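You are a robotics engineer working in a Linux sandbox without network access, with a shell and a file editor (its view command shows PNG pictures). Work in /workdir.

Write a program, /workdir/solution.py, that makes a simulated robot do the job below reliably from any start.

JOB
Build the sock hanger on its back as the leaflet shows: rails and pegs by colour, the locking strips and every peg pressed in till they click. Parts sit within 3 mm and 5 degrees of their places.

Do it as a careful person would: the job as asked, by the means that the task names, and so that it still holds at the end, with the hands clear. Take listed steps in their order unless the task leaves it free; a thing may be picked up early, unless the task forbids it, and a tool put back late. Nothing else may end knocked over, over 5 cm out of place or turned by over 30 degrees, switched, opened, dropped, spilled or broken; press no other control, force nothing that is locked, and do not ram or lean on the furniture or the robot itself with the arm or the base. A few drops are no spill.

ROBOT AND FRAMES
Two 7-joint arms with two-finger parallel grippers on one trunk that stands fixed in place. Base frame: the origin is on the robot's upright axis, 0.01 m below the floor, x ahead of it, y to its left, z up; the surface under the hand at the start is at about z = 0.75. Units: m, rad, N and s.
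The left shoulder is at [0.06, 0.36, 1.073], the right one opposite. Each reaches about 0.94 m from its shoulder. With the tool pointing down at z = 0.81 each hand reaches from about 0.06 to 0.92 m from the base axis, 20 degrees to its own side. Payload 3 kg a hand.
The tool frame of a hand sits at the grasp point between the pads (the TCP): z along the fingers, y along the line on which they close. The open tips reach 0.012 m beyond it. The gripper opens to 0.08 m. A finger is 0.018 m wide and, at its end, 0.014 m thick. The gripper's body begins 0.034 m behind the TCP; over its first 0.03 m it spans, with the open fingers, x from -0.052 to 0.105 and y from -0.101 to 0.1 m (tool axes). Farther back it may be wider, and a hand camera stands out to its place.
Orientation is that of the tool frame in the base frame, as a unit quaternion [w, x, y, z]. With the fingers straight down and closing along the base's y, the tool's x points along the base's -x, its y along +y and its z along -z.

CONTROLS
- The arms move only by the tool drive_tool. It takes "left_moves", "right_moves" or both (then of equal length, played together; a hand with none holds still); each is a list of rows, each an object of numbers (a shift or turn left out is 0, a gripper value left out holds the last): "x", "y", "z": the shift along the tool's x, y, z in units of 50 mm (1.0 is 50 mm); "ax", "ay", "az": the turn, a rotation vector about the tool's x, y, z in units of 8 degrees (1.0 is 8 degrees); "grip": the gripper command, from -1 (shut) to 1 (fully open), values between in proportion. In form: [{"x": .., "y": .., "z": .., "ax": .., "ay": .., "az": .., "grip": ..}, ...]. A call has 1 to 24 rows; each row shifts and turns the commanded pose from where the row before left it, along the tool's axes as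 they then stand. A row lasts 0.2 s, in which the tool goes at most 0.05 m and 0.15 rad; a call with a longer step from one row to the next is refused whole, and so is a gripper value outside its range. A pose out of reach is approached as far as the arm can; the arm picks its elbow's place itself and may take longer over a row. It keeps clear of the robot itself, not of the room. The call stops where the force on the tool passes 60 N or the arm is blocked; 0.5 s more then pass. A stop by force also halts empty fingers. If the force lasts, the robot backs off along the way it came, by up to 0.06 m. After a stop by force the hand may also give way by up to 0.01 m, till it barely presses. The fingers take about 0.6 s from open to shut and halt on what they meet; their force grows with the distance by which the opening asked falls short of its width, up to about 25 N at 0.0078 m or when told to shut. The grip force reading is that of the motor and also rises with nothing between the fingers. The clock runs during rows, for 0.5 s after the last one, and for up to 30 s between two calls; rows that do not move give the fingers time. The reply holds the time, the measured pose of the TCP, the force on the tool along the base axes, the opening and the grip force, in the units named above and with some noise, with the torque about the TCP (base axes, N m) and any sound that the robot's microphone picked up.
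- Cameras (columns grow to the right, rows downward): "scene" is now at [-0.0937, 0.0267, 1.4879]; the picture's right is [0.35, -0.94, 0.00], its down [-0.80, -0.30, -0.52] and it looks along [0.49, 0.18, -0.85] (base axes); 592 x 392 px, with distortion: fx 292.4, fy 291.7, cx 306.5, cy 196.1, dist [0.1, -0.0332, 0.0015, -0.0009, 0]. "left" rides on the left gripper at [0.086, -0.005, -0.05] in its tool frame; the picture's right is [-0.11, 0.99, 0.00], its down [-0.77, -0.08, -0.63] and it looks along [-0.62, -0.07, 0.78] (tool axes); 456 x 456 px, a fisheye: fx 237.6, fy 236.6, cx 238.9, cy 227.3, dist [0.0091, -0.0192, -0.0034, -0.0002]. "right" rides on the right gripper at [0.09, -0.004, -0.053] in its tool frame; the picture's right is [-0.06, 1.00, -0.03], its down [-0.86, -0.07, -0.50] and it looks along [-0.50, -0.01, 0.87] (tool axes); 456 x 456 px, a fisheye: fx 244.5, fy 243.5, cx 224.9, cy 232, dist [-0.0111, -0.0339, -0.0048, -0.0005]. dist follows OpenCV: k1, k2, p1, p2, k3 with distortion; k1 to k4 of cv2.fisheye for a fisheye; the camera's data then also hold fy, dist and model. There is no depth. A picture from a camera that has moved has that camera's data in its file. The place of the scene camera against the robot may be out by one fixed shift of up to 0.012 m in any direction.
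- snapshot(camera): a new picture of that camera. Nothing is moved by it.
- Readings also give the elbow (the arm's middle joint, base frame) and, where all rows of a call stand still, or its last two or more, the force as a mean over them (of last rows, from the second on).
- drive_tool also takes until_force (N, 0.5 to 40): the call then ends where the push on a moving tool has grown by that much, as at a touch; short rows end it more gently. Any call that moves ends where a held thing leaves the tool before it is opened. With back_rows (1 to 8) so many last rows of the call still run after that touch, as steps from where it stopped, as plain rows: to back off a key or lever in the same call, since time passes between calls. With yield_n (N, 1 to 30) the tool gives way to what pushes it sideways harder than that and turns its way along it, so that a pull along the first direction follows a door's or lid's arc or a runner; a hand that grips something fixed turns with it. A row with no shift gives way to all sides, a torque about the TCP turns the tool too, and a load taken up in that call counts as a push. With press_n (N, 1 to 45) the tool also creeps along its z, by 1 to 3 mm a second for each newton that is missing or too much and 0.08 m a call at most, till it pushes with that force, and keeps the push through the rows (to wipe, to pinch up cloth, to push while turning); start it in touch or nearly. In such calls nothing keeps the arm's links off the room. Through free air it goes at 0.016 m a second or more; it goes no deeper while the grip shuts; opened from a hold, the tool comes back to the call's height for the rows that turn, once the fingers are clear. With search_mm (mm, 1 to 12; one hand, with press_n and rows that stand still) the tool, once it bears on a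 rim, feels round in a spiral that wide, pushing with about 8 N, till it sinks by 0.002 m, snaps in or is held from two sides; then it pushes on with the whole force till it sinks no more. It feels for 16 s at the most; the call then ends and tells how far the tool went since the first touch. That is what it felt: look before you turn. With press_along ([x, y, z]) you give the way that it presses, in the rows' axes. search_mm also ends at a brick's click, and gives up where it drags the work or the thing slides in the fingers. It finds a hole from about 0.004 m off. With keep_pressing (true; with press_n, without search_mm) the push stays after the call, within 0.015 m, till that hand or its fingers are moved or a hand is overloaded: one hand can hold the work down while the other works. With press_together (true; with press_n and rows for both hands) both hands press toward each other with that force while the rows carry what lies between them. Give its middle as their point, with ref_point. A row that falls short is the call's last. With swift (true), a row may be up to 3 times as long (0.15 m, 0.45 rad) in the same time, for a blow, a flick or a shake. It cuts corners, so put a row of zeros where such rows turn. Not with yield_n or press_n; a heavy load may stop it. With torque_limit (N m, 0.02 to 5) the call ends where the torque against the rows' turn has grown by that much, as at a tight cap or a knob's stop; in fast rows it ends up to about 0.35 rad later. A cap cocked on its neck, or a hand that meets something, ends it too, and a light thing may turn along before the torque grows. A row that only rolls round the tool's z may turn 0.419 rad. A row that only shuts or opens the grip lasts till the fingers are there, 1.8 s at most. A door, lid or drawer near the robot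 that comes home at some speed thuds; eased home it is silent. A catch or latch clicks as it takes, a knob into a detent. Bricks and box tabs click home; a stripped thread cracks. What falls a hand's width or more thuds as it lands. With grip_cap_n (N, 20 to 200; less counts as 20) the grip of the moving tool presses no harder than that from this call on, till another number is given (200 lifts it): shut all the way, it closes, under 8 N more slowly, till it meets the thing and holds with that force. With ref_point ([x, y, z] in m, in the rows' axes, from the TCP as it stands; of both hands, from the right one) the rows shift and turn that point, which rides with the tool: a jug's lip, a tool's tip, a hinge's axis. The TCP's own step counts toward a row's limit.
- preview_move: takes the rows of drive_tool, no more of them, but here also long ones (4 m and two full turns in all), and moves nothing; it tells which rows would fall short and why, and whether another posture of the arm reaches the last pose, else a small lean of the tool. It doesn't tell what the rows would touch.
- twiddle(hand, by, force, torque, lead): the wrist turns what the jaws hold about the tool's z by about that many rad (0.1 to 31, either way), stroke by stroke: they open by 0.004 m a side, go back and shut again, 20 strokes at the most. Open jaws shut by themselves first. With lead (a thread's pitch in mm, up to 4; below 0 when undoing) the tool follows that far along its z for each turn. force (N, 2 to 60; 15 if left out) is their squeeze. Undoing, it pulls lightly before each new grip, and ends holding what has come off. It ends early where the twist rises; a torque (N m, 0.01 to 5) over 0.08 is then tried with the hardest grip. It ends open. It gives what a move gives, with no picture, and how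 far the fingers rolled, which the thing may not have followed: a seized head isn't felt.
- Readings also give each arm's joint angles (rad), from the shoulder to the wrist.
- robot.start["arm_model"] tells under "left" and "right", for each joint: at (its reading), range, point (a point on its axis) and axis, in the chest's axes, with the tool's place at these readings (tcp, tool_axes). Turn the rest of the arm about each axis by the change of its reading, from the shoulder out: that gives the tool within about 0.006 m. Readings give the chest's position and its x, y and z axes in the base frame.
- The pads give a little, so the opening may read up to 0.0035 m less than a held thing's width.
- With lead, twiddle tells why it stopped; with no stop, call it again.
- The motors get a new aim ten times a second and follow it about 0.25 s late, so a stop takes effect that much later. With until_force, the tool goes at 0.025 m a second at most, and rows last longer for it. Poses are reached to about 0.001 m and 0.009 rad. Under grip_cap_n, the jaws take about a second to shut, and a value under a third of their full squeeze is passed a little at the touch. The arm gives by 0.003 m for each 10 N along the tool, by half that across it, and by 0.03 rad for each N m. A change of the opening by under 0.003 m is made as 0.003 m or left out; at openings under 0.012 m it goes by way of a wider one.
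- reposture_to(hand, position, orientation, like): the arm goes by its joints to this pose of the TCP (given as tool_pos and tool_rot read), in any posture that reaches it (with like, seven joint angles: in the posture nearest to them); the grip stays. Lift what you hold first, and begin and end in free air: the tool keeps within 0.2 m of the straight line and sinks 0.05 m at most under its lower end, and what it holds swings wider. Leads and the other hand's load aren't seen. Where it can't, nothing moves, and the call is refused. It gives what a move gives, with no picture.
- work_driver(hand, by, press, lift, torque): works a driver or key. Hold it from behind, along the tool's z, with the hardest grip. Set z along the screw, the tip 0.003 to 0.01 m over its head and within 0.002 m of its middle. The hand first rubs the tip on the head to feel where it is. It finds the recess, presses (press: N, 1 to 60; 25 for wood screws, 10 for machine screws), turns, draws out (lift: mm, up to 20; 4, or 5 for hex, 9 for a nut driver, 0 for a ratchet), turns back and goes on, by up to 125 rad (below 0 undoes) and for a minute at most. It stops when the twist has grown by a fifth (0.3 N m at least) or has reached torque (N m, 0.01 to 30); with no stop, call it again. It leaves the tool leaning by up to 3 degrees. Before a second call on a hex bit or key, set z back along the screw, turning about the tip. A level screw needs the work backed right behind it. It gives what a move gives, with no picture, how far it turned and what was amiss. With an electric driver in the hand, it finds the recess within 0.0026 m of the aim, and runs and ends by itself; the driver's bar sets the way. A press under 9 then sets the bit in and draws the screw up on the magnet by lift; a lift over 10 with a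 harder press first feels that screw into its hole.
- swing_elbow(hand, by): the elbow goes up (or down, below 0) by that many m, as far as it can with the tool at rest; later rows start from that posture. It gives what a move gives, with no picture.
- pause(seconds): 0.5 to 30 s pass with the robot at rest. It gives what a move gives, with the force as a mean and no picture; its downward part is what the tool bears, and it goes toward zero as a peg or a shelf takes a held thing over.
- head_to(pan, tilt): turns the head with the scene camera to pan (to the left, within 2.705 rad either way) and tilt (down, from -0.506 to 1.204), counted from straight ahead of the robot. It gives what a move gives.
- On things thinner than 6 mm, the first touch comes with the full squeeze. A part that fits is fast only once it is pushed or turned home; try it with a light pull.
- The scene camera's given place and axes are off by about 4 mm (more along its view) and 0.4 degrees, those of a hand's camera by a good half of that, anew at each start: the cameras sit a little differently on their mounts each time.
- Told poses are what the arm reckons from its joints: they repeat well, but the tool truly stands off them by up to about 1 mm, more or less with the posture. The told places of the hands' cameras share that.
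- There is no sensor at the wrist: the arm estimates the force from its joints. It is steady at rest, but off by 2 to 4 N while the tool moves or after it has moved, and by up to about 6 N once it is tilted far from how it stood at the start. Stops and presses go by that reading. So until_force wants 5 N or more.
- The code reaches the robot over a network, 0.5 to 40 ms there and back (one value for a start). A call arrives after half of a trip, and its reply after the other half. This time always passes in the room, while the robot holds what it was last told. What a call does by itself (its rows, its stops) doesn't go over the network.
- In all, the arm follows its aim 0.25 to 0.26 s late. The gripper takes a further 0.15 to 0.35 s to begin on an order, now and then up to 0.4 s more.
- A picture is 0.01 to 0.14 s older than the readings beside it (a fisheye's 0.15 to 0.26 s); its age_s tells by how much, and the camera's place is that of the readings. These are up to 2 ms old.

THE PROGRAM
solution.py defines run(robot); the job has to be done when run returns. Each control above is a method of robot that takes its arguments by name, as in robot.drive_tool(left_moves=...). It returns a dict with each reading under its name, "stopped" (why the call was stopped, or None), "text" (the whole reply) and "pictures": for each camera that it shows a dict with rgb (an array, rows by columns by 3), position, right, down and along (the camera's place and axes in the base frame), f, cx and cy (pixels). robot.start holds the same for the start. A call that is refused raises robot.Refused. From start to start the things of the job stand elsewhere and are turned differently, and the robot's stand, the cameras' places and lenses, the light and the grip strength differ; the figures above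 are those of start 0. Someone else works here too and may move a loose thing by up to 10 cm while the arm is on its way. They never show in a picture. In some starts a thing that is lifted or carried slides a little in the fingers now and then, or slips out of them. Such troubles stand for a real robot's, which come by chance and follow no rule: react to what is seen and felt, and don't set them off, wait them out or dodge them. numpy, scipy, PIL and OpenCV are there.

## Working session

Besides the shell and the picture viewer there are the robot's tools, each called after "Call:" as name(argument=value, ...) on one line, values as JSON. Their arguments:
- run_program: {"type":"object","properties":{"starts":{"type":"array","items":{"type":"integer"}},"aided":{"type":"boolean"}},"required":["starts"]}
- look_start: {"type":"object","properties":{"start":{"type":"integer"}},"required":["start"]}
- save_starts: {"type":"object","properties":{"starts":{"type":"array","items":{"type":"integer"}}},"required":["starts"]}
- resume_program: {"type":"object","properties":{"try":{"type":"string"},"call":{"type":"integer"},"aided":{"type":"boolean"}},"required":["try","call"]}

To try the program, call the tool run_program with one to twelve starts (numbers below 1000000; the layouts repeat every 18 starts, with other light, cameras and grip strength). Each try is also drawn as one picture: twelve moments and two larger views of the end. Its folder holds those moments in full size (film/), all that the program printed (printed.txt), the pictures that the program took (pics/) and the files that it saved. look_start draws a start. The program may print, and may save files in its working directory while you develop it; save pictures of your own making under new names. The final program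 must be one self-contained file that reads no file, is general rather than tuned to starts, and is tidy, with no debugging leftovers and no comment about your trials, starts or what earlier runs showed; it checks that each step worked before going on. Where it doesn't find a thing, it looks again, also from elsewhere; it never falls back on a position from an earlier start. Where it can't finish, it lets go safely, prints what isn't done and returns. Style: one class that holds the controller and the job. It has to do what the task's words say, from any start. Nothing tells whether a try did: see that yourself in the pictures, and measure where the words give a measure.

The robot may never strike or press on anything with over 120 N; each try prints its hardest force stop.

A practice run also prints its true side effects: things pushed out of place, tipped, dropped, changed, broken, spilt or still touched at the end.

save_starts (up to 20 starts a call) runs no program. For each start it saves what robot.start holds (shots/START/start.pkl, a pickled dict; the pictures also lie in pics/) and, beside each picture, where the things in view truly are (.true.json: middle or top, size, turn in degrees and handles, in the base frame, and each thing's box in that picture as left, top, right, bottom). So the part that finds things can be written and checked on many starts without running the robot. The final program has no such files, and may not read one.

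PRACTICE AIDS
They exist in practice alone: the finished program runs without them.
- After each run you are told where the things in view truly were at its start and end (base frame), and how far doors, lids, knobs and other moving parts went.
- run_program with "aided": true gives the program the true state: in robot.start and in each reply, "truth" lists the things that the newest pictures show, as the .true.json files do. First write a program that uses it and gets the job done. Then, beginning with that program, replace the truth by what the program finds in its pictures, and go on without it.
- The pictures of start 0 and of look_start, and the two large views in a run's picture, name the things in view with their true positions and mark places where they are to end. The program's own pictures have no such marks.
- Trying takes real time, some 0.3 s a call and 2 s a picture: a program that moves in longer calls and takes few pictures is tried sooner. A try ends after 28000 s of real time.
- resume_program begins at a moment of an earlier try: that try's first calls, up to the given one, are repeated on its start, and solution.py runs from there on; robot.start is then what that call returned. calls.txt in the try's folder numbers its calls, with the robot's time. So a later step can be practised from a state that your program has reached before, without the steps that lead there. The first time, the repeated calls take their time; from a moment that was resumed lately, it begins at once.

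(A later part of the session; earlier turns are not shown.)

Call:
run_program(starts=[84,85], aided=true)

```text
start 84: the program ran to its end; ended at 828 s after 469 calls; force stops 2, the hardest at 97 N; side effects: sa yellow peg1 on the floor; picture: runs/032_start84/film.png
truly, at the start (base frame, m): hanger frame middle [0.658, 0.047, 0.757], turned -71.0 degrees; blue rail middle [0.655, 0.238, 0.75], turned -75.0 degrees; yellow rail middle [0.68, 0.299, 0.75], turned 96.0 degrees; green rail middle [0.711, 0.43, 0.75], turned 79.0 degrees; pink rail middle [0.817, 0.111, 0.75], turned 32.0 degrees; blue swivel peg middle [0.642, -0.332, 0.788], turned 132.0 degrees; blue swivel peg middle [0.7, -0.34, 0.788], turned 172.0 degrees; blue swivel peg middle [0.78, -0.191, 0.788], turned 143.0 degrees; yellow swivel peg middle [0.715, -0.235, 0.788], turned 96.0 degrees; yellow swivel peg middle [0.657, -0.227, 0.788], turned -114.0 degrees; yellow swivel peg middle [0.765, -0.296, 0.788], turned 74.0 degrees; green swivel peg middle [0.649, -0.28, 0.788], turned -84.0 degrees; green swivel peg middle [0.773, -0.244, 0.788], turned -103.0 degrees; green swivel peg middle [0.665, -0.175, 0.788], turned -15.0 degrees; pink swivel peg middle [0.707, -0.288, 0.788], turned 41.0 degrees; pink swivel peg middle [0.722, -0.183, 0.788], turned -71.0 degrees
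truly, at the end (base frame, m): hanger frame middle [0.66, 0.046, 0.757], turned -71.0 degrees; blue rail middle [0.624, 0.155, 0.759], turned -71.0 degrees; yellow rail middle [0.648, 0.083, 0.759], turned 109.0 degrees; green rail middle [0.672, 0.01, 0.759], turned 109.0 degrees; pink rail middle [0.697, -0.062, 0.759], turned 109.0 degrees; blue swivel peg middle [0.571, 0.137, 0.794], turned 108.0 degrees; blue swivel peg middle [0.624, 0.155, 0.794], turned 109.0 degrees; blue swivel peg middle [0.676, 0.172, 0.794], turned 108.0 degrees; yellow swivel peg middle [0.715, -0.235, 0.788], turned 96.0 degrees; yellow swivel peg middle [0.491, -0.638, 0.013], turned 131.0 degrees; yellow swivel peg middle [0.765, -0.296, 0.788], turned 74.0 degrees; green swivel peg middle [0.65, -0.28, 0.788], turned -84.0 degrees; green swivel peg middle [0.773, -0.244, 0.788], turned -102.0 degrees; green swivel peg middle [0.665, -0.174, 0.788], turned -15.0 degrees; pink swivel peg middle [0.707, -0.288, 0.788], turned 41.0 degrees; pink swivel peg middle [0.723, -0.183, 0.788], turned -71.0 degrees
Stopped: the yellow peg 3 is nowhere to be seen. Not put in: yellow peg, yellow peg, yellow peg, green peg, green peg, green peg, pink peg, pink peg, pink peg.
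s1.058 G34  yRl. gRl. bRl. pRl. oSl! oSl! bPrs-2{slid@175 -2 8 t6}^-7.5@189f8.1.r{slid@233 -3 7 t4}! bPr{slid@259 5 9 t7}^-8.2@274f8.1s-5.ls-3! bPr! |/0.4:0 sh0.38/3.9:4. yPr^38.7@412<thud@416>/0.5: sh0.00(WEDGED@412)/0.5: sh0.00(LOST@437) tilts 93,

start 85: the program ran to its end; ended at 1249 s after 781 calls; force stops 0; side effects: none; picture: runs/032_start85/film.png
truly, at the start (base frame, m): hanger frame middle [0.566, 0.119, 0.743], turned -84.0 degrees; blue rail middle [0.658, 0.395, 0.737], turned 89.0 degrees; yellow rail middle [0.499, 0.303, 0.737], turned 117.0 degrees; green rail middle [0.402, 0.101, 0.737], turned 2.0 degrees; pink rail middle [0.718, 0.153, 0.737], turned 164.0 degrees; blue swivel peg middle [0.653, -0.112, 0.771], turned 102.0 degrees; blue swivel peg middle [0.644, -0.158, 0.771], turned -97.0 degrees; blue swivel peg middle [0.584, -0.194, 0.771], turned 130.0 degrees; yellow swivel peg middle [0.694, -0.168, 0.771], turned 25.0 degrees; yellow swivel peg middle [0.661, -0.066, 0.771], turned -92.0 degrees; yellow swivel peg middle [0.611, -0.056, 0.771], turned 101.0 degrees; green swivel peg middle [0.686, -0.214, 0.771], turned -55.0 degrees; green swivel peg middle [0.593, -0.148, 0.771], turned 54.0 degrees; green swivel peg middle [0.635, -0.204, 0.771], turned -13.0 degrees; pink swivel peg middle [0.712, -0.075, 0.771], turned -3.0 degrees; pink swivel peg middle [0.602, -0.102, 0.771], turned 30.0 degrees
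truly, at the end (base frame, m): hanger frame middle [0.525, 0.108, 0.743], turned -79.0 degrees; blue rail middle [0.507, 0.207, 0.745], turned 101.0 degrees; yellow rail middle [0.519, 0.141, 0.745], turned 101.0 degrees; green rail middle [0.532, 0.075, 0.745], turned 101.0 degrees; pink rail middle [0.543, 0.008, 0.745], turned -79.0 degrees; blue swivel peg middle [0.555, 0.216, 0.776], turned 100.0 degrees; blue swivel peg middle [0.507, 0.207, 0.776], turned -81.0 degrees; blue swivel peg middle [0.458, 0.198, 0.776], turned -80.0 degrees; yellow swivel peg middle [0.567, 0.15, 0.776], turned 99.0 degrees; yellow swivel peg middle [0.519, 0.141, 0.776], turned -80.0 degrees; yellow swivel peg middle [0.471, 0.132, 0.776], turned 100.0 degrees; green swivel peg middle [0.58, 0.084, 0.776], turned -80.0 degrees; green swivel peg middle [0.532, 0.075, 0.777], turned 100.0 degrees; green swivel peg middle [0.484, 0.066, 0.776], turned -80.0 degrees; pink swivel peg middle [0.495, -0.001, 0.776], turned -79.0 degrees; pink swivel peg middle [0.543, 0.008, 0.776], turned 100.0 degrees
The sock hanger is built.
s0.938 G49  yRl. gRlw{slid@80 -1 1 t0}. bRl{slid@98 -1 -2 t0}. pRl. oSl! oSl.P! bPl{slid@172 1 -27 t3}s40f-27.0{slid@190 -3 1 t18}{slid@191 -11 4 t41}{slid@192 -2 2 t44}{slid@195 -3 3 t52}{slid@198 -3 2 t57}{slid@200 -1 3 t62}{slid@202 -3 3 t71}{slid@203 -2 2 t77}^-30.5@204(WEDGED@204)(search white frame@219)?/6.4:72 sh0.35?/6.8:72 sh0.41(LOST@230)(face 0 t17 z27)?lHs-2.../7.5:8!(WEDGED@298) bPr./6.4:7!(WEDGED@347) bPr! | yPr..(WEDGED@423)/2.7:0r.s-2../7.0:8 sh0.42!(WEDGED@500) yPr./7.8:8 sh0.49!(WEDGED@551) yPrs-3! | gPrs-4! gPr! gPr! |/4.1:4. pPr! pPr.{slid@732 2 4 t0}! pPr! |/6.5:6. tilts
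```

```bash
cd /workdir && cp -r src tmp/src_v6 && wc -l src/* && cat src/d_job.py
```

```text
  319 src/a_geometry.py
  266 src/b_vision.py
   64 src/c_reach.py
  908 src/d_job.py
 1557 total


# ---------------------------------------------------------------- the job

def grips(tips, offsets=(0,), pitch=0, roll=0, yaws=(0, 180)):
    """A choice of grips, in mm and degrees. `tips` maps the fingertips' height over the underside to a cost."""
    return Record(tips=tips, offsets=offsets, pitches=range(-pitch, pitch + 1, 4),
                  rolls=range(-roll, roll + 1, 6), yaws=np.array(yaws) * DEG)


GRIPS = {
    "rail": grips({3: 0, 5.5: 0.3}, range(-75, 76, 15), 12, 12),
    "strip": grips({3: 0}, range(-100, 101, 20), 12, 12),
    "peg": grips({34: 0, 41: 1.5, 48: 4}, pitch=16),
}
GRIPS_TO_PASS_ON = {  # these leave room for the other hand
    "rail": grips({3: 0}, (-30, -45, -60), roll=12),
    "strip": grips({4: 0}, (-20, -40, -60, -80), roll=12),
    "peg": grips({2.5: 0}, (-16,), yaws=(0,)),
}
GRIPS_TO_FETCH = {**GRIPS, "peg": grips({2.5: 0, 5: 1}, (-16, 0, 12, 24), 36, 12,
                                        [end + skew for end in (0, 180) for skew in (0, 20, -20, 40, -40)])}
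RESTS = {"rail": (0, 128, -128), "strip": (0, 45, -45)}  # where a bar can lie across the frame, in mm
ENTRY = {"rail": FRAME_TOP - SLOT_FLOOR, "strip": STUD_HEIGHT, "peg": STEM}  # how deep a part goes in
CALIBRATION_VIEWS = ((0.21, 0, 0, -8), (0.13, 0, -75, 20), (0.11, -0.08, 0, 0),  # height, aside, yaw and pitch
                     (0.11, 0.08, 0, 0), (0.13, 0, 75, 20), (0.08, 0, 20, -12))
ON_TABLE = spread(4, 4, 1, 0.2, 0.2, 2)
ROUGHLY = spread(8, 8, 1, 0.2, 0.2, 3), (12, 8, 5, 3, 2)
UPRIGHT = [(0, 0)], spread(0.2, 0.2, 0.1, 0.1, 0.1, 15), (3, 2, 2)  # a peg's leans to try, its play, search radii
LEANING = ([(0, 0), (0, 8), (0, -8), (0, 16), (0, -16), (11, 0), (-11, 0)],
           spread(0.5, 0.5, 0.5, 5, 5, 8), (8, 5, 3, 2, 2))
WIGGLE = np.array([(1, 1, 0), (1, -1, 0), (1, 0, 1), (1, 0, -1),
                   (-1, 0, -1), (-1, 0, 1), (-1, -1, 0), (-1, 1, 0), (0, 0, 0)])
NUDGES = [turn(y=swing * DEG) @ shift(y=y * MM) for swing, y in (
    (0, 0), (0, 0), (1.8, 0), (-1.8, 0), (0, 1.3), (0, -1.3), (3.8, 0), (-3.8, 0))]
SAG = 28 * MM  # how far a part can slide down in the fingers and still be held
DOWN = 2.7 * MM  # how near its full depth a part is felt when it is in
LOOK_HEIGHT = 50 * MM
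LIGHT_PUSH, FIRM_PUSH = 14, 49
GRIP_FORCE, PAD_GIVE = 36, 0.4 * MM
ASLANT, ASKEW = 3 * DEG, 25 * DEG  # the lean that is too much in a hole, and in the hand
AWKWARD, BLOCKED = 9, 60  # the costs beyond which a grip is worth a detour, and isn't tried


class Stuck(Exception):
    """The job can't go on."""


class HangerBuilder:
    def __init__(self, robot):
        self.robot = robot
        self.reading = robot.start
        self.hand = None  # the hand at work; the other one is parked
        self.load = self.hold = None  # the part in that hand, and its pose there
        self.mounts = dict.fromkeys((*HANDS, "scene"), np.eye(4))
        self.scale, self.table = 1.0, 0.745
        self.frame, self.block = thing_of("frame", "white"), thing_of("block", "wood")
        self.leaflet, self.tin = thing_of("leaflet", "white"), thing_of("tin", "blue")
        self.rails = [thing_of("rail", colour) for colour in COLOURS]
        self.strips = [thing_of("strip", "orange", number) for number in (1, 2)]
        self.things = [self.frame, self.block, self.leaflet, self.tin, *self.rails, *self.strips]
        self.steps, self.stands = [], []  # the seats step by step, and the holes of the block
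        self.clicked = False

    # ------------------------------------------------------------ what is where

    def group(self, base):
        return [base] + [thing for thing in self.things if thing.base is base]

    def others(self, *but):
        return [thing for thing in self.things if thing.pose is not None and thing not in but]

    def size(self, thing):
        return 1.0 if thing in (self.leaflet, self.tin) else self.scale

    def solids(self, *but):
        return [(thing.pose, thing.shape.boxes * self.size(thing)) for thing in self.others(*but)]

    def obstacles(self, *but):
        return np.concatenate([np.zeros((0, 3))] + [carry(thing.pose, thing.shape.skin * self.size(thing))
                                                    for thing in self.others(*but)])

    def room(self, pose, gap, points):
        """How far each box of the hand is from the points and from the table."""
        boxes = hand_boxes(gap)
        return np.minimum(box_distance(points, pose, boxes), (boxes * pose[2, :3]).min(1).sum(1) + pose[2, 3] - self.table)

    def note_pose(self, thing, pose):
        for rider in self.group(thing)[1:]:
            rider.pose = pose @ inv(thing.pose) @ rider.pose
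        thing.pose = pose

    def note_seat(self, part, seat, pose):
        part.seat, part.base, part.pose = seat, seat and seat.base, pose

    def seat_in(self, holder, kind, colour, x, y, z, yaw=0.0):
        return Record(name=f"{holder.name} {x} {y}", holder=holder, kind=kind, colour=colour,
                      base=self.block if holder is self.block else self.frame,
                      place=level(*np.array([x, y, z]) * self.scale, yaw))

    def free(self, seats):
        return [seat for seat in seats if all(thing.seat is not seat for thing in self.things)]

    def free_holes(self):
        return self.free(sum(self.steps[2:], self.stands))

    # ------------------------------------------------------------ moving

    def read(self, name):
        return self.reading[f"{self.hand}_{name}"]

    def pose(self):
        pose = shift(*self.read("tool_pos"))
        pose[:3, :3] = Rotation.from_quat(np.roll(self.read("tool_rot"), -1)).as_matrix()
        return pose @ TOOL_TO_HAND

    def drive(self, way=(), gap=None, stride=45 * MM, still=0, **options):
        """Moves the hand through the poses. Returns why it was stopped, or None."""
        poses = [self.pose()]
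        for pose in way:
            poses += straight(poses[-1], pose, stride)
        tools = [pose @ TOOL_TO_HAND for pose in poses]
        rows = [dict(zip(ROW_KEYS, (untwist(inv(a) @ b) / ROW_UNITS).tolist())) for a, b in zip(tools, tools[1:])]
        rows += [{} for _ in range(still if rows else max(still, 1))]
        if gap is not None:
            rows[0]["grip"] = float(np.clip(2 * gap / FULLY_OPEN - 1, -1, 1))
        for first in range(0, len(rows), 24):
            self.reading = self.robot.drive_tool(**{f"{self.hand}_moves": rows[first:first + 24]}, **options)
            self.clicked |= any(sound in str(self.reading.get("heard")) for sound in ("snap", "click"))
            if self.reading["stopped"]:
                break
        if self.load:
            self.load.pose = self.pose() @ self.hold
        return self.reading["stopped"]

    def lifted_clear(self, pose, points, gap):
        """The pose, raised till the hand and its load are well clear of the points."""
        points = points[norm(points[:, :2] - pose[:2, 3], axis=1) < 0.27]
        while True:
            pose = within_reach(self.hand, pose)
            room = self.room(pose, gap, points).min()
            if self.load:
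                boxes = self.load.shape.boxes * self.scale + np.array(box(8 * MM, 8 * MM, -SAG, 0.1))
                room = min(room, box_distance(points, pose @ self.hold, boxes).min())
            if room > 12 * MM:
                return pose
            pose = raised(pose, 5 * MM)

    def travel(self, goal, gap=None):
        """Goes to the goal as low as the things on the way allow, and comes to rest there."""
        points, start = self.obstacles(self.load), self.pose()
        way = [self.lifted_clear(pose, points, max(gap or 0, self.read("finger_gap")))
               for pose in sweep(self.hand, start, goal)]
        heights = np.array([max(pose[2, 3], 0 if self.load else self.table + 0.11) for pose in way])
        heights = np.maximum.reduce([heights, np.r_[heights[1:], 0], np.r_[0, heights[:-1]]])
        heights = np.minimum(np.maximum.accumulate(heights), np.maximum.accumulate(heights[::-1])[::-1])
        way = [within_reach(self.hand, at_height(pose, z)) for pose, z in zip(way, heights)]
        stopped = self.drive(way + run_in(within_reach(self.hand, goal)), gap, still=2)
        if stopped and "left the tool" not in stopped:
            raise Stuck(f"the {self.hand} arm was stopped on its way")

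    def unwind(self):
        """Brings the elbow back over the arm, with the hand high over the table."""
        high = level(*shoulder(self.hand), 10 * DEG * SIDE[self.hand]) @ shift(0.42, 0, -0.01)
        self.travel(high)
        quaternion = Rotation.from_matrix((high @ TOOL_TO_HAND)[:3, :3]).as_quat()
        with suppress(self.robot.Refused):
            self.reading = self.robot.reposture_to(
                hand=self.hand, position=high[:3, 3].tolist(), orientation=np.roll(quaternion, 1).tolist(),
                like=[float(heading(high)), -0.4, 0.0, 2.5, 0.0, 1.0, 0.0])

    def park(self):
        self.travel(level(*shoulder(self.hand), 65 * DEG * SIDE[self.hand]) @ shift(0.46, 0, -0.03))

    def use(self, hand):
        if self.hand not in (None, hand):
            self.park()
        self.hand = hand

    # ------------------------------------------------------------ looking

    def look(self, camera=None):
        camera = camera or self.hand
        picture = self.robot.snapshot(camera=camera)["pictures"][camera]
        pose = camera_pose(picture) @ self.mounts[camera]
        if camera == "scene":
            return view_of(picture, pose)
        return view_of(picture, pose, self.pose(), self.read("finger_gap"))

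    def look_at(self, pose, height=0.15, aside=0.0, yaw=0, pitch=0):
        over = level(*pose[:2, 3], self.table + height, bearing(self.hand, pose) + yaw * DEG)
        self.travel(over @ shift(0.01, aside) @ turn(y=pitch * DEG), None if self.load else FULLY_OPEN)
        return self.look()

    def look_round(self, pose, height, turned):
        return [self.look_at(pose, height, 0, yaw + turned, abs(yaw) / 5) for yaw in (52, 0, -52)]

    def measure(self, thing, views, guess=None, loose=ON_TABLE, radii=(7, 4, 2.5, 2)):
        """Fits a thing, with all that sits in it, near where it is expected. Tells whether it is there."""
        group = self.group(thing)
        result = fit(group, thing.pose if guess is None else guess, views, self.size(thing), loose,
                     self.solids(*group), radii)
        if thing in (self.frame, self.block):
            result.pose = level(*result.pose[:2, 3], self.table, heading(result.pose))
        seen = (result.share if thing.kind == "peg" else result.support) > 0.4
        if seen:
            self.note_pose(thing, result.pose)
        return seen

    def guesses(self, thing, views):
        """Poses on the table at which the views show the thing's outline."""
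        colours = {thing.colour} | {member.colour for member in self.group(thing) if member.kind == "strip"}
        chart = top_map(views, colours, self.table + 0.7 * thing.shape.size[2], self.solids(*self.others(self.load)),
                        COLOURS if thing in (self.frame, self.block) else ())
        before = 0.0 if thing.pose is None else heading(thing.pose)
        poses = [level(x, y, self.table, before + wrap(yaw - before, np.pi)) for score, x, y, yaw
                 in matches(chart, thing.shape.boxes * self.size(thing), 4, thing is self.leaflet) if score > 0.35]
        twins = [other for other in self.others(thing) if (other.kind, other.colour) == (thing.kind, thing.colour)]
        return [pose for pose in poses if apart(pose, self.frame.pose)[0] < (0.9 if thing is self.tin else 0.72)
                and all(apart(pose, twin.pose)[0] > 28 * MM for twin in twins)]

    def search(self, thing, views):
        """Finds a thing anywhere on the table. The views grow by those that this takes."""
        elsewhere, visited = [0.0, 0.25, 0.5, -0.25], []

        def overlooked(pose):
            skin = carry(pose, thing.shape.skin[::5] * self.size(thing))
            return (any(apart(pose, place)[0] < 40 * MM for place in visited)
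                    or any(in_sight(view, skin).mean() > 0.85 and apart(view.pose, pose)[0] < 0.4 for view in views))

        while len(visited) < 8:
            for guess in self.guesses(thing, views)[:2]:
                if not overlooked(guess):
                    visited.append(guess)
                    views.append(self.look_at(guess))
                    break
                if self.measure(thing, [view for view in views if view.hand is not None], guess, *ROUGHLY):
                    return
            else:
                if not elsewhere:
                    break
                place = shift(y=elsewhere.pop(0) * SIDE[self.hand]) @ self.frame.pose
                views += [self.look_at(place, 0.22), self.look("scene")]
        raise Stuck(f"the {thing.name} is nowhere to be seen")

    # ------------------------------------------------------------ the survey

    def spot_frame(self, view):
        """Finds the frame before its size and the table's height are known."""
        chart = top_map([view], ["white"], self.table + FRAME_TOP / 2)
        (_, x, y, yaw), size = max((matches(chart, self.frame.shape.boxes * k, 1)[0], k)
                                   for k in (0.88, 0.94, 1.0, 1.06, 1.12))
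        result = fit([self.frame], level(x, y, self.table, yaw), [view], size, spread(8, 8, 0.1, 0.3, 0.3, 3),
                     radii=(10, 7, 4, 2, 2), camera_loose=np.r_[np.full(6, 1e-6), 0.1])
        if result.support > 0.5:
            self.frame.pose, self.scale = result.pose, result.scale
        return result.support > 0.5

    def find_frame(self):
        pan, head_tilt = self.reading["head pan, tilt"]
        for turned in (0.0, 0.35, -0.35):
            if turned:
                self.reading = self.robot.head_to(pan=pan + turned, tilt=head_tilt)
            if self.spot_frame(self.look("scene")):
                return
        raise Stuck("the frame is nowhere to be seen")

    def calibrate(self):
        """Fits the hand camera's mount, the kit's scale and the table's height to views of the frame."""
        camera_loose = np.r_[spread(1.6, 1.6, 3, 0.25, 0.25, 0.25), 0.06]
        for needed in (0.72, 0.6, 0.5):
            views = [self.look_at(self.frame.pose, *where) for where in CALIBRATION_VIEWS]
            for _ in filter(self.spot_frame, views):
                result = fit([self.frame], self.frame.pose, views, self.scale, spread(8, 8, 20, 0.2, 0.2, 3),
                             radii=(14, 10, 6, 3, 2, 2), camera_loose=camera_loose)
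                if result.support > needed:
                    self.frame.pose, self.table = result.pose, result.pose[2, 3]
                    self.scale, self.mounts[self.hand] = result.scale, result.mount
                    for view in views:
                        view.pose = view.pose @ result.mount
< truncated lines 287-639 >
...p):
                self.push_in(upright @ plan.grasp, (0, 0) if peg.done else (-SAG, STEM))
                self.let_go(plan.gap)
            peg.done |= self.clicked
        peg.pose = upright

    def check_row(self, seats):
        """Looks at a finished row of pegs from the side, and straightens those that lean."""
        for turned in (0, 10, -10):
            views = self.look_round(seats[0].holder.pose, 0.13, turned)
            if self.measure(self.frame, views):
                stances = [(peg, self.stance(peg, views, ASLANT)) for peg in self.things if peg.seat in seats]
                leaning = [(peg, pose) for peg, pose in stances if tilt(pose) > ASLANT]
                for peg, pose in leaning:
                    self.straighten(peg, pose)
                if not leaning:
                    return

    def lies_flush(self, rail):
        views, place = [self.look()], inv(self.frame.pose) @ rail.pose
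        seen = self.measure(self.frame, views) and self.measure(rail, views, loose=spread(2, 1, 4, 1, 3, 1))
        return seen and np.all(np.array(apart(self.frame.pose @ place, rail.pose)) < (2.5 * MM, 2 * DEG))

    # ------------------------------------------------------------ a part that has fallen

    def lying_fits(self, part, views):
        """Fits of a part that lies on any face, on the table or across other things."""
        solids = self.solids(part)
        copies = [Record(**{**vars(view), "masks": {}}) for view in (*views, self.look("scene"))]
        for view, other in product(copies, self.others(part)):
            if other.colour == part.colour or other is self.leaflet:
                blank_out(view, part.colour, carry(other.pose, other.shape.hull * self.size(other)))
        outline = np.array([box(part.shape.size.max() / 2, 8 * MM, 0, 0)]) * self.scale
        found = sorted((*matches(top_map(copies, [part.colour], z, solids), outline, 1)[0], z)
                       for z in self.table + np.arange(8, 45, 9) * MM)
        ends = (0, np.pi) if part.kind == "peg" else (0,)
        for (_, x, y, yaw, z), shape, end in product(found[-2:], LYING[part.kind], ends):
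            lying = [Record(**{**vars(part), "shape": shape})]
            starts = [(level(x, y, self.table, yaw + end), spread(6, 6, 0.7, 0.3, 0.3, 8))]
            starts += [(level(x, y, z, yaw + end) @ turn(y=slope * DEG) @ shift(z=-shape.size[2] / 2),
                        spread(6, 6, 6, play, play, 8)) for slope, play in ((0, 0.3), (0, 6), (9, 6), (-9, 6))]
            for guess, loose in starts:
                result = fit(lying, guess, views, self.scale, loose, solids, (12, 8, 5, 3, 2, 2))
                heights = carry(result.pose, np.outer((-0.5, 0.5), (shape.size[0], 0, 0)))[:, 2] - self.table
                propped = heights.min() > -4 * MM and heights.max() > 5 * MM and tilt(result.pose) < 40 * DEG
                if propped or guess is starts[0][0]:
                    yield Record(**vars(result), shape=shape, seat=None)

    def find_again(self, part):
        """Looks for a part that isn't where it should be, and for what it may have shifted."""
        self.load = part.base = part.seat = None
        place = part.pose
        holes = [hole for hole in self.free_holes() if part.kind == "peg"
                 and norm((hole.holder.pose @ hole.place - place)[:2, 3]) < 30 * MM]
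        for turned in (0, 0, 25, -25):
            views = self.look_round(place, 0.13 if part.kind == "peg" else 0.16, turned)
            for other in self.others(part, self.leaflet, self.tin):
                if not other.base and apart(other.pose, place)[0] < 0.2 and not self.measure(other, views):
                    any(self.measure(other, views, guess, *ROUGHLY) for guess in self.guesses(other, views))
            best = max([*self.lying_fits(part, views),
                        *(self.standing_fit(part.colour, hole, views, self.solids(part)) for hole in holes)],
                       key=lambda result: merit(result) - min(tilt(result.pose), 0.1), default=None)
            if best and merit(best) > 0.8 and norm((best.pose - place)[:2, 3]) < 60 * MM:
                part.shape = best.shape
                self.note_seat(part, best.seat, best.pose)
                return
            place = best.pose if best else place
        raise Stuck(f"the {part.name} is nowhere to be seen")

    def free_places(self, part):
        """Where the part can lie: on the stretch of table that the kit takes up, or across the frame."""
        x, y = (self.frame.pose - self.block.pose)[:2, 3]
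        stretch, half = level(*self.frame.pose[:3, 3], np.arctan2(y, x)), part.shape.size.max() * self.scale / 2
        places = [stretch @ level(x * MM, y * MM, 0, yaw * DEG)
                  for x, y, yaw in product(range(-330, 451, 30), range(-140, 141, 70), range(0, 360, 45))
                  if abs(y) * MM + half * abs(np.sin(yaw * DEG)) < 0.17]
        if part.kind != "peg":
            places += [self.frame.pose @ level(0, 0, FRAME_TOP * self.scale, yaw + np.pi / 2 * (part.kind == "strip"))
                       @ shift(y=y * MM * self.scale) for y, yaw in product(RESTS[part.kind], (0, np.pi))]
        points, needed = self.obstacles(part), np.array([box(half + 15 * MM, 22 * MM, 2 * MM, 0.3)])
        return [place for place in places if box_distance(points, place, needed)[0] > 0]

    def set_down(self, part):
        """Lays the held part where it is easy to take up. A peg may be let go at a slant, with one end on the table."""
        leans = [np.eye(4)]
        if part.shape is SHAPES["peg"]:
            leans = [shift(-30 * MM) @ turn(y=35 * DEG)]
        elif part.kind == "peg":
            leans += [shift(z=11 * MM) @ turn(y=slope * DEG) for slope in (18, -18)]
        points, gap = self.obstacles(part), self.width(part) + 18 * MM
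        plans = []
        for place, lean in product(self.free_places(part), leans):
            home, near = place @ lean @ inv(self.hold), points[norm(points - place[:3, 3], axis=1) < 0.24]
            again = sum(min(self.strain(hand, place @ shift(z=15 * MM), gap, near), AWKWARD / 2) for hand in HANDS)
            plans.append(Record(cost=self.strain(self.hand, home, gap, near) + again + 3 * tilt(lean), home=home))
        plan = cheapest(plans)
        if plan.cost > 2 * AWKWARD:
            raise Stuck(f"there is no room to lay the {part.name} down")
        self.travel(raised(plan.home, SAG))
        self.touch(plan.home)
        self.let_go(gap)

    def present(self, part):
        """Holds the part up between the arms. Returns the other hand's grasp on the face that comes next."""
        giving = inv(part.shape.righted.side) @ part.shape.side @ inv(self.hold)
        if part.kind == "peg":
            taking = level(0, 0, 41 * MM * self.scale + 12 * MM, np.pi * (giving[0, 2] < -0.5))
        else:
            taking = level(carry(giving, (82 * MM, 0, 0))[0], 0, 15 * MM, np.pi * (giving[0, 0] > 0))
        meeting, side = shift(0.45, 0, self.table + 0.2), SIDE[self.hand]
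        meeting[:3, :3] = Rotation.align_vectors([(0, side, 1), (0, -side, 1)],
                                                 [giving[:3, 2], taking[:3, 2]])[0].as_matrix()
        self.travel(meeting @ giving)
        return self.pose() @ inv(giving) @ taking

    def hand_over(self, part):
        """Passes a part that lay on a wrong face to the other hand, a quarter turn nearer to upright.

        Where a bar doesn't show that hand its top, the opposite face is offered instead.
        """
        giver, taker = sorted(HANDS, key=lambda hand: hand != self.hand)
        hold, wide, passed = self.hold, self.width(part) + 20 * MM, False
        sides = [part.shape] + [shape for shape in LYING[part.kind]
                                if shape is not part.shape and shape.righted is part.shape.righted and part.kind != "peg"]
        for lying in sides:
            part.shape = lying
            grasp = self.present(part)
            if not self.holding():
                break
            part.shape, part.pose = lying.righted, part.pose @ inv(lying.side) @ lying.righted.side
            self.hand, self.load, gap = taker, None, self.width(part) + 16 * MM
            self.travel(grasp @ shift(z=0.12), gap)
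            if len(sides) == 1 or fit([part], part.pose, [self.look()], self.scale, spread(4, 4, 3, 2, 2, 3)).marked > 0.1:
                passed = self.close_on(part, grasp, gap)
            if passed:
                self.hand = giver
                self.let_go(wide, 0.12)
            self.unwind()
            self.use(taker if passed else giver)
            self.load = part
            if passed:
                break
            self.hold, part.shape = hold, lying
        self.unwind()
        return passed

    def make_room(self, part):
        """Stands the loose pegs elsewhere that keep the hands from a fallen peg. Tells whether any did."""
        loose = [peg for peg in self.things if peg.seat and not peg.done]
        plan, moved = self.best_grip(part, choices=GRIPS_TO_FETCH, ignoring=loose), False

        def in_way(pose):
            points = carry(pose, SHAPES["peg"].hull * self.scale)
            return plan.cost < BLOCKED and self.room(part.pose @ plan.grasp, plan.gap, points).min() < 4 * MM

        for peg in loose:
            holes = [hole for hole in self.free_holes()
                     if hole.colour not in (peg.colour, part.colour) and not in_way(hole.holder.pose @ hole.place)]
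            if in_way(peg.pose) and self.direct_plan(peg, holes).cost < BLOCKED:
                self.install(peg, holes)
                moved = True
        return moved

    def retrieve(self, part, seats):
        """Takes up a part that lies on a wrong face. Returns a plan once it is held the right way up."""
        plan = self.best_grip(part, choices=GRIPS_TO_PASS_ON)
        passing = plan.cost < AWKWARD
        if not passing:
            plan = self.best_grip(part, choices=GRIPS_TO_FETCH)
        if (part.kind == "peg" and plan.cost > AWKWARD and self.make_room(part)) or not self.take(part, plan):
            return None
        while passing and part.shape.righted:
            passing = self.holding() and self.hand_over(part)
        if passing:
            for some in (seats, self.free_holes() if part.kind == "peg" else seats):
                plan = self.onward_plan(some)
                if plan.cost < AWKWARD:
                    return plan
        if self.holding():
            self.set_down(part)
        self.find_again(part)
        return None

    # ------------------------------------------------------------ the steps

    def pick_up(self, part, seats):
        """Returns the plan for the part if it got into a hand, else None."""
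        if part.shape.righted:
            return self.retrieve(part, seats)
        plan = self.plan_for(part, seats)
        return plan if self.take(part, plan) else None

    def install(self, part, seats):
        """Puts a part into one of the seats. Where a peg doesn't click in its own rail, the next seat is tried."""
        untried, firm = list(seats), False
        for _ in range(30):
            if part.done:
                return
            if not self.load:
                plan = self.pick_up(part, untried)
                if plan is None:
                    continue
                misses, first_hold = 0, self.hold
            firm |= untried == [plan.seat]
            self.clicked = False
            inside = self.holding() and (self.seat_peg(part, plan, firm, misses) if part.kind == "peg"
                                         else self.seat_bar(part, plan))
            misses = 0 if inside else misses + 1
            if self.clicked or (inside and part.kind != "peg"):
                self.leave(part, plan)
                part.done = self.lies_flush(part) if part.kind == "rail" else self.clicked or self.press_home(part)
                if not part.done:
                    self.find_again(part)
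            elif not self.holding():
                self.find_again(part)
            elif inside and plan.seat in seats and plan.seat.colour != part.colour:
                self.leave(part, plan)
                return
            elif inside:
                rest = [seat for seat in untried if seat is not plan.seat] or list(seats)
                onward = self.onward_plan(rest)
                if onward.cost > AWKWARD / 3 or apart(inv(self.hold), inv(first_hold))[0] > 5 * MM:
                    self.leave(part, plan)
                    untried = rest
                elif self.draw_out(part, plan.seat):
                    untried, plan = rest, onward
            elif self.draw_out(part, plan.seat):
                if misses == (len(NUDGES) if part.kind == "peg" else 3) or tilt(self.hold) > ASKEW:
                    self.set_down(part)
                    self.find_again(part)
        if not part.done:
            raise Stuck(f"the {part.name} won't go home")

    def next_part(self, step):
        """The part of this step that is easiest to put in, and the seats that it may take."""
        choices = [(part, [seat for seat in self.free(step) if (seat.kind, seat.colour) == (part.kind, part.colour)])
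                   for part in self.things if not part.done]
        return min((choice for choice in choices if choice[1]), key=lambda choice: self.direct_plan(*choice).cost)

    def withdraw(self):
        """Lays down what is still held and takes both hands clear of the work."""
        if self.load and self.holding():
            with suppress(Stuck, self.robot.Refused):
                self.set_down(self.load)
        for self.hand in sorted(HANDS, key=lambda hand: hand != self.hand):
            with suppress(Stuck, self.robot.Refused):
                if self.load:
                    self.touch(at_height(self.pose(), self.table + SAG))
                    self.let_go(self.read("finger_gap") + 8 * MM)
                if self.pose()[2, 3] < self.table + 0.25:
                    self.park()

    def build(self):
        try:
            self.survey()
            for step in self.steps:
                for guest in [peg for peg in self.things if peg.seat in step]:
                    self.install(guest, self.free(self.stands))
                while self.free(step):
                    self.install(*self.next_part(step))
                if step[0].kind == "peg":
                    self.check_row(step)
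            print("The sock hanger is built.")
        except (Stuck, self.robot.Refused) as trouble:
            missing = [f"{seat.colour} {seat.kind}" for step in self.steps for seat in step
                       if not any(part.done and part.seat is seat for part in self.things)]
            print(f"Stopped: {trouble}. Not put in: {', '.join(missing) or 'all parts'}.")
        self.withdraw()


def cheapest(plans):
    return min(plans, key=lambda plan: plan.cost, default=Record(cost=np.inf))


def run(robot):
    HangerBuilder(robot).build()
```

```bash
cd /workdir && cat dev/mk.sh dev/mkf.sh dev/tr.py dev/ed.py tmp/x_slant.py; python3 dev/tr.py 032_start84 395 25
```

```text
#!/bin/sh
# mk.sh [dev class file]: builds solution.py
cd /workdir
if [ -n "$1" ]; then cat src/*.py dev/wrap.py "$@" > solution.py; else cat src/*.py > solution.py; fi
python3 -c "import ast;ast.parse(open('solution.py').read())" && wc -l solution.py
#!/bin/sh
# mkf.sh kinds chance most steps seed
cd /workdir
sed "s/@KINDS@/'$1'/; s/@CHANCE@/$2/; s/@MOST@/$3/; s/@STEPS@/$4/; s/@SEED@/${5:-0}/" dev/x_fault.py > tmp/x_fault.py
sh dev/mk.sh dev/x_log.py tmp/x_fault.py
import re,sys
# tr.py run first last  : compact trace between call numbers (first may be a pattern, last a count with +)
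L=open(f'/workdir/runs/{sys.argv[1]}/trace.txt').read().split('\n')
a=sys.argv[2]
i=next(k for k,l in enumerate(L) if (l.startswith(a+' ') if a.isdigit() else a in l))
n=int(sys.argv[3]);out=[]
for l in L[i:]:
    if re.match(r'\d',l):
        n-=1
        if n<0: break
    l=re.sub(r" t [\d.]+ "," ",l);l=re.sub(r"\{'until_force': (\d+)\}",r"uf\1",l);l=re.sub(r"STOP stopped in row \d+ \(\w+ hand\): FORCE","STOP",l)
    l=re.sub(r",? ?'stops so far': '[^']*'","",l).replace('{}','').replace('drive ','').replace('(the readings are from after the stop)','').replace('the force on the tool passed its ','')
    l=re.sub(r"\[(-?0\.\d+), (-?0\.\d+), ([01]\.\d+)\] yaw",lambda m:'%.1f %.1f %.1f y'%tuple(float(x)*1e3 for x in m.groups()),l)
    l=re.sub(r"gap (\S+)",lambda m:'g%.1f'%(float(m[1])*1e3) if float(m[1])<1 else m[0],l).replace(',','').replace('lean ','L')
    l=re.sub(' +',' ',l).replace('[ ','[').replace(' ]',']')
    if 'true-believed' in l and out: out[-1]+=' |'+l.replace('true-believed ','').replace('tilt ','t').replace(' / ','/')
    else: out.append(l)
print('\n'.join(o[:200] for o in out))
import re
A,B,C,D='/workdir/src/a_geometry.py','/workdir/src/b_vision.py','/workdir/src/c_reach.py','/workdir/src/d_job.py'
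def sub(f,a,b,cnt=1):
    s=open(f).read(); assert s.count(a)>=1,(f,a); assert cnt==0 or s.count(a)==cnt,(f,a,s.count(a)); open(f,'w').write(s.replace(a,b))
def method(name,new,f=D,indent='    '):
    s=open(f).read()
    m=re.search(r'^%sdef %s\(.*?\n(?=\n+(?:%s)?\S|\Z)'%(indent,name,indent),s,re.S|re.M); assert m,name
    open(f,'w').write(s[:m.start()]+new.lstrip('\n')+s[m.end():] if new else s[:m.start()]+s[m.end():].lstrip('\n'))
def func(f,name,new): method(name,new,f,'')


_Logged = Dev


class Dev(_Logged):
    """Presses pegs in aslant."""
    slants = [10, -9.5, 0, -10, 9.5, 0, 6, 0, 0, 0, 0, -7]
    def install(self, part, seats):
        self.slant = self.slants.pop(0) * DEG if part.kind == 'peg' and self.slants else 0
        super().install(part, seats)
    def press(self, home, snap=(0, 0)):
        if self.load and snap != (0, 0):
            home = home @ self.hold @ shift(z=3 * MM) @ turn(y=self.slant) @ shift(z=-3 * MM) @ inv(self.hold)
        return super().press(home, snap)
395 r 2 642.2 60.9 852.6 y 15.9 L0.7 -8.1 F [1.1 0.4 0.3] g12.8 30.3 {'right hand out of reach approached as far as the arm can': 'row 1 (row 1: joint 1 at its end (1 is at the shoulder); short by 0.0
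396 r 2 642.3 60.8 852.5 y 15.9 L0.7 -8.1 F [1.1 0.4 0.2] g12.8 30.6 {'right hand out of reach approached as far as the arm can': 'row 1 (row 1: joint 1 at its end (1 is at the shoulder); short by 0.0
397 r 2 642.2 61.9 852.4 y 15.9 L0.7 -8.1 F [1.6 -0.1 0.2] g12.8 30.7 {'right hand out of reach approached as far as the arm can': 'row 1 (row 1: joint 1 at its end (1 is at the shoulder); short by 0.
398 r 2 643.1 61.8 851.7 y 15.9 L0.7 -8.5 F [1.1 0.9 0.2] g12.8 30.3 {'right hand out of reach approached as far as the arm can': 'row 1 (row 1: joint 1 at its end (1 is at the shoulder); short by 0.0
399 r 2 643.1 61.8 851.7 y 15.9 L0.7 -8.5 F [1.1 0.8 0.2] g12.8 30.3 {'right hand out of reach approached as far as the arm can': 'row 1 (row 1: joint 1 at its end (1 is at the shoulder); short by 0.0
400 r 2 643.1 61.8 851.7 y 15.9 L0.7 -8.5 F [1.1 0.7 0.2] g12.8 30.6 {'right hand out of reach approached as far as the arm can': 'row 1 (row 1: joint 1 at its end (1 is at the shoulder); short by 0.0
401 r 2 642.9 62.9 851.6 y 15.9 L0.7 -8.5 F [1.6 0.6 0.4] g12.8 30.5 {'right hand out of reach approached as far as the arm can': 'row 1 (row 1: joint 1 at its end (1 is at the shoulder); short by 0.0
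402 r 2 642.9 62.8 851.6 y 15.9 L0.7 -8.5 F [1.6 0.5 0.4] g12.8 30.8 {'right hand out of reach approached as far as the arm can': 'row 1 (row 1: joint 1 at its end (1 is at the shoulder); short by 0.0
403 r 2 642.9 62.8 851.6 y 15.9 L0.7 -8.5 F [1.5 0.5 0.4] g12.8 31.0 {'right hand out of reach approached as far as the arm can': 'row 1 (row 1: joint 1 at its end (1 is at the shoulder); short by 0.0
404 r 2 642.8 63.7 851.5 y 16.5 L0.7 -8.6 F [1.4 0.0 0.6] g12.8 30.6 {'right hand out of reach approached as far as the arm can': 'row 1 (row 1: joint 1 at its end (1 is at the shoulder); short by 0.0
405 r 2 642.6 63.8 850.5 y 16.4 L0.5 -9.1 F [0.6 -1.1 1.5] g12.8 30.3 {'right hand out of reach approached as far as the arm can': 'row 1 (row 1: joint 1 at its end (1 is at the shoulder); short by 0.
406 r 2 642.5 64.0 850.5 y 16.4 L0.6 -9.0 F [0.7 -1.0 1.5] g12.8 30.4 {'right hand out of reach approached as far as the arm can': 'row 1 (row 1: joint 1 at its end (1 is at the shoulder); short by 0.
407 r 2 642.5 64.0 850.5 y 16.4 L0.6 -9.0 F [0.7 -1.0 1.5] g12.8 30.5 {'right hand out of reach approached as far as the arm can': 'row 1 (row 1: joint 1 at its end (1 is at the shoulder); short by 0.
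408 r 2 642.5 64.0 850.5 y 16.4 L0.6 -9.0 F [0.7 -1.1 1.6] g12.8 30.1 {'right hand out of reach approached as far as the arm can': 'row 1 (row 1: joint 1 at its end (1 is at the shoulder); short by 0.
409 r 24 578.2 -53.3 904.4 y -6.7 L-1.5 5.8 F [1.3 -0.4 0.4] g12.8 30.6 
410 r 24 514.6 -169.1 959.1 y -29.8 L-9.9 18.2 F [2.2 -0.3 0.5] g12.8 30.3 J [2.2 -1.4 -1.4 2.0 -1.0 1.8 1.7] 
411 r 24 450.8 -286.3 1013.4 y -54.4 L-22.4 26.1 F [3.8 -0.8 0.4] g12.8 30.8 J [1.8 -1.1 -1.4 2.2 -0.6 1.7 1.8] 
412 r 22 392.6 -393.9 1063.8 y -78.4 L-36.3 28.0 F [5.2 -1.7 0.5] g12.8 30.7 J [1.3 -0.8 -1.3 2.2 -0.2 1.8 1.7]  | [-0.4 -0.1 -0.6] t46/46.0
 pushed yellow peg 3 38.7 False first touch [0.2 -35.9 44.4]
413 r 3 392.2 -394.1 1080.1 y -78.4 L-36.2 27.9 F [4.6 -1.4 0.5] g12.8 30.3 J [1.3 -0.8 -1.3 2.2 -0.2 1.9 1.7]  | [-0.5 -0.3 -1.3] t46/45.9
414 snapshot right #67 out
 fit white frame 10 v 1 at [659.6 46.7 743.4] 18.7 d [0. -0. 0. 0. 0. -0.] sup 0.00 share 0.00 n 0
415 r 1 uf7 392.0 -393.4 1036.4 y -78.2 L-36.3 27.9 F [5.4 -2.2 1.7] g12.8 30.1 J [1.3 -0.7 -1.4 2.3 -0.2 1.8 1.7]  | [-0.2 -0.7 -0.4] t46/46.0
416 r 1 392.0 -393.5 1036.4 y -78.2 L-36.3 27.9 F [5.3 -2.2 1.7] g20.7 0.0 J [1.3 -0.7 -1.4 2.3 -0.2 1.8 1.7] {'heard': 'thud'}
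417 r 5 425.0 -409.0 1071.1 y -78.2 L-36.3 27.9 F [3.8 -1.0 1.5] g20.7 0.1 J [1.4 -0.7 -1.4 2.1 -0.2 1.9 1.7] 
418 r 24 362.7 -367.8 1087.2 y 48.8 L0.0 10.6 F [1.2 -1.3 1.0] g80.1 0.1 J [1.4 -1.4 -0.9 2.6 -0.9 2.0 0.1] 
419 r 8 362.3 -368.4 873.7 y 48.5 L0.1 10.3 F [1.3 -1.5 1.0] g80.1 0.1 
```

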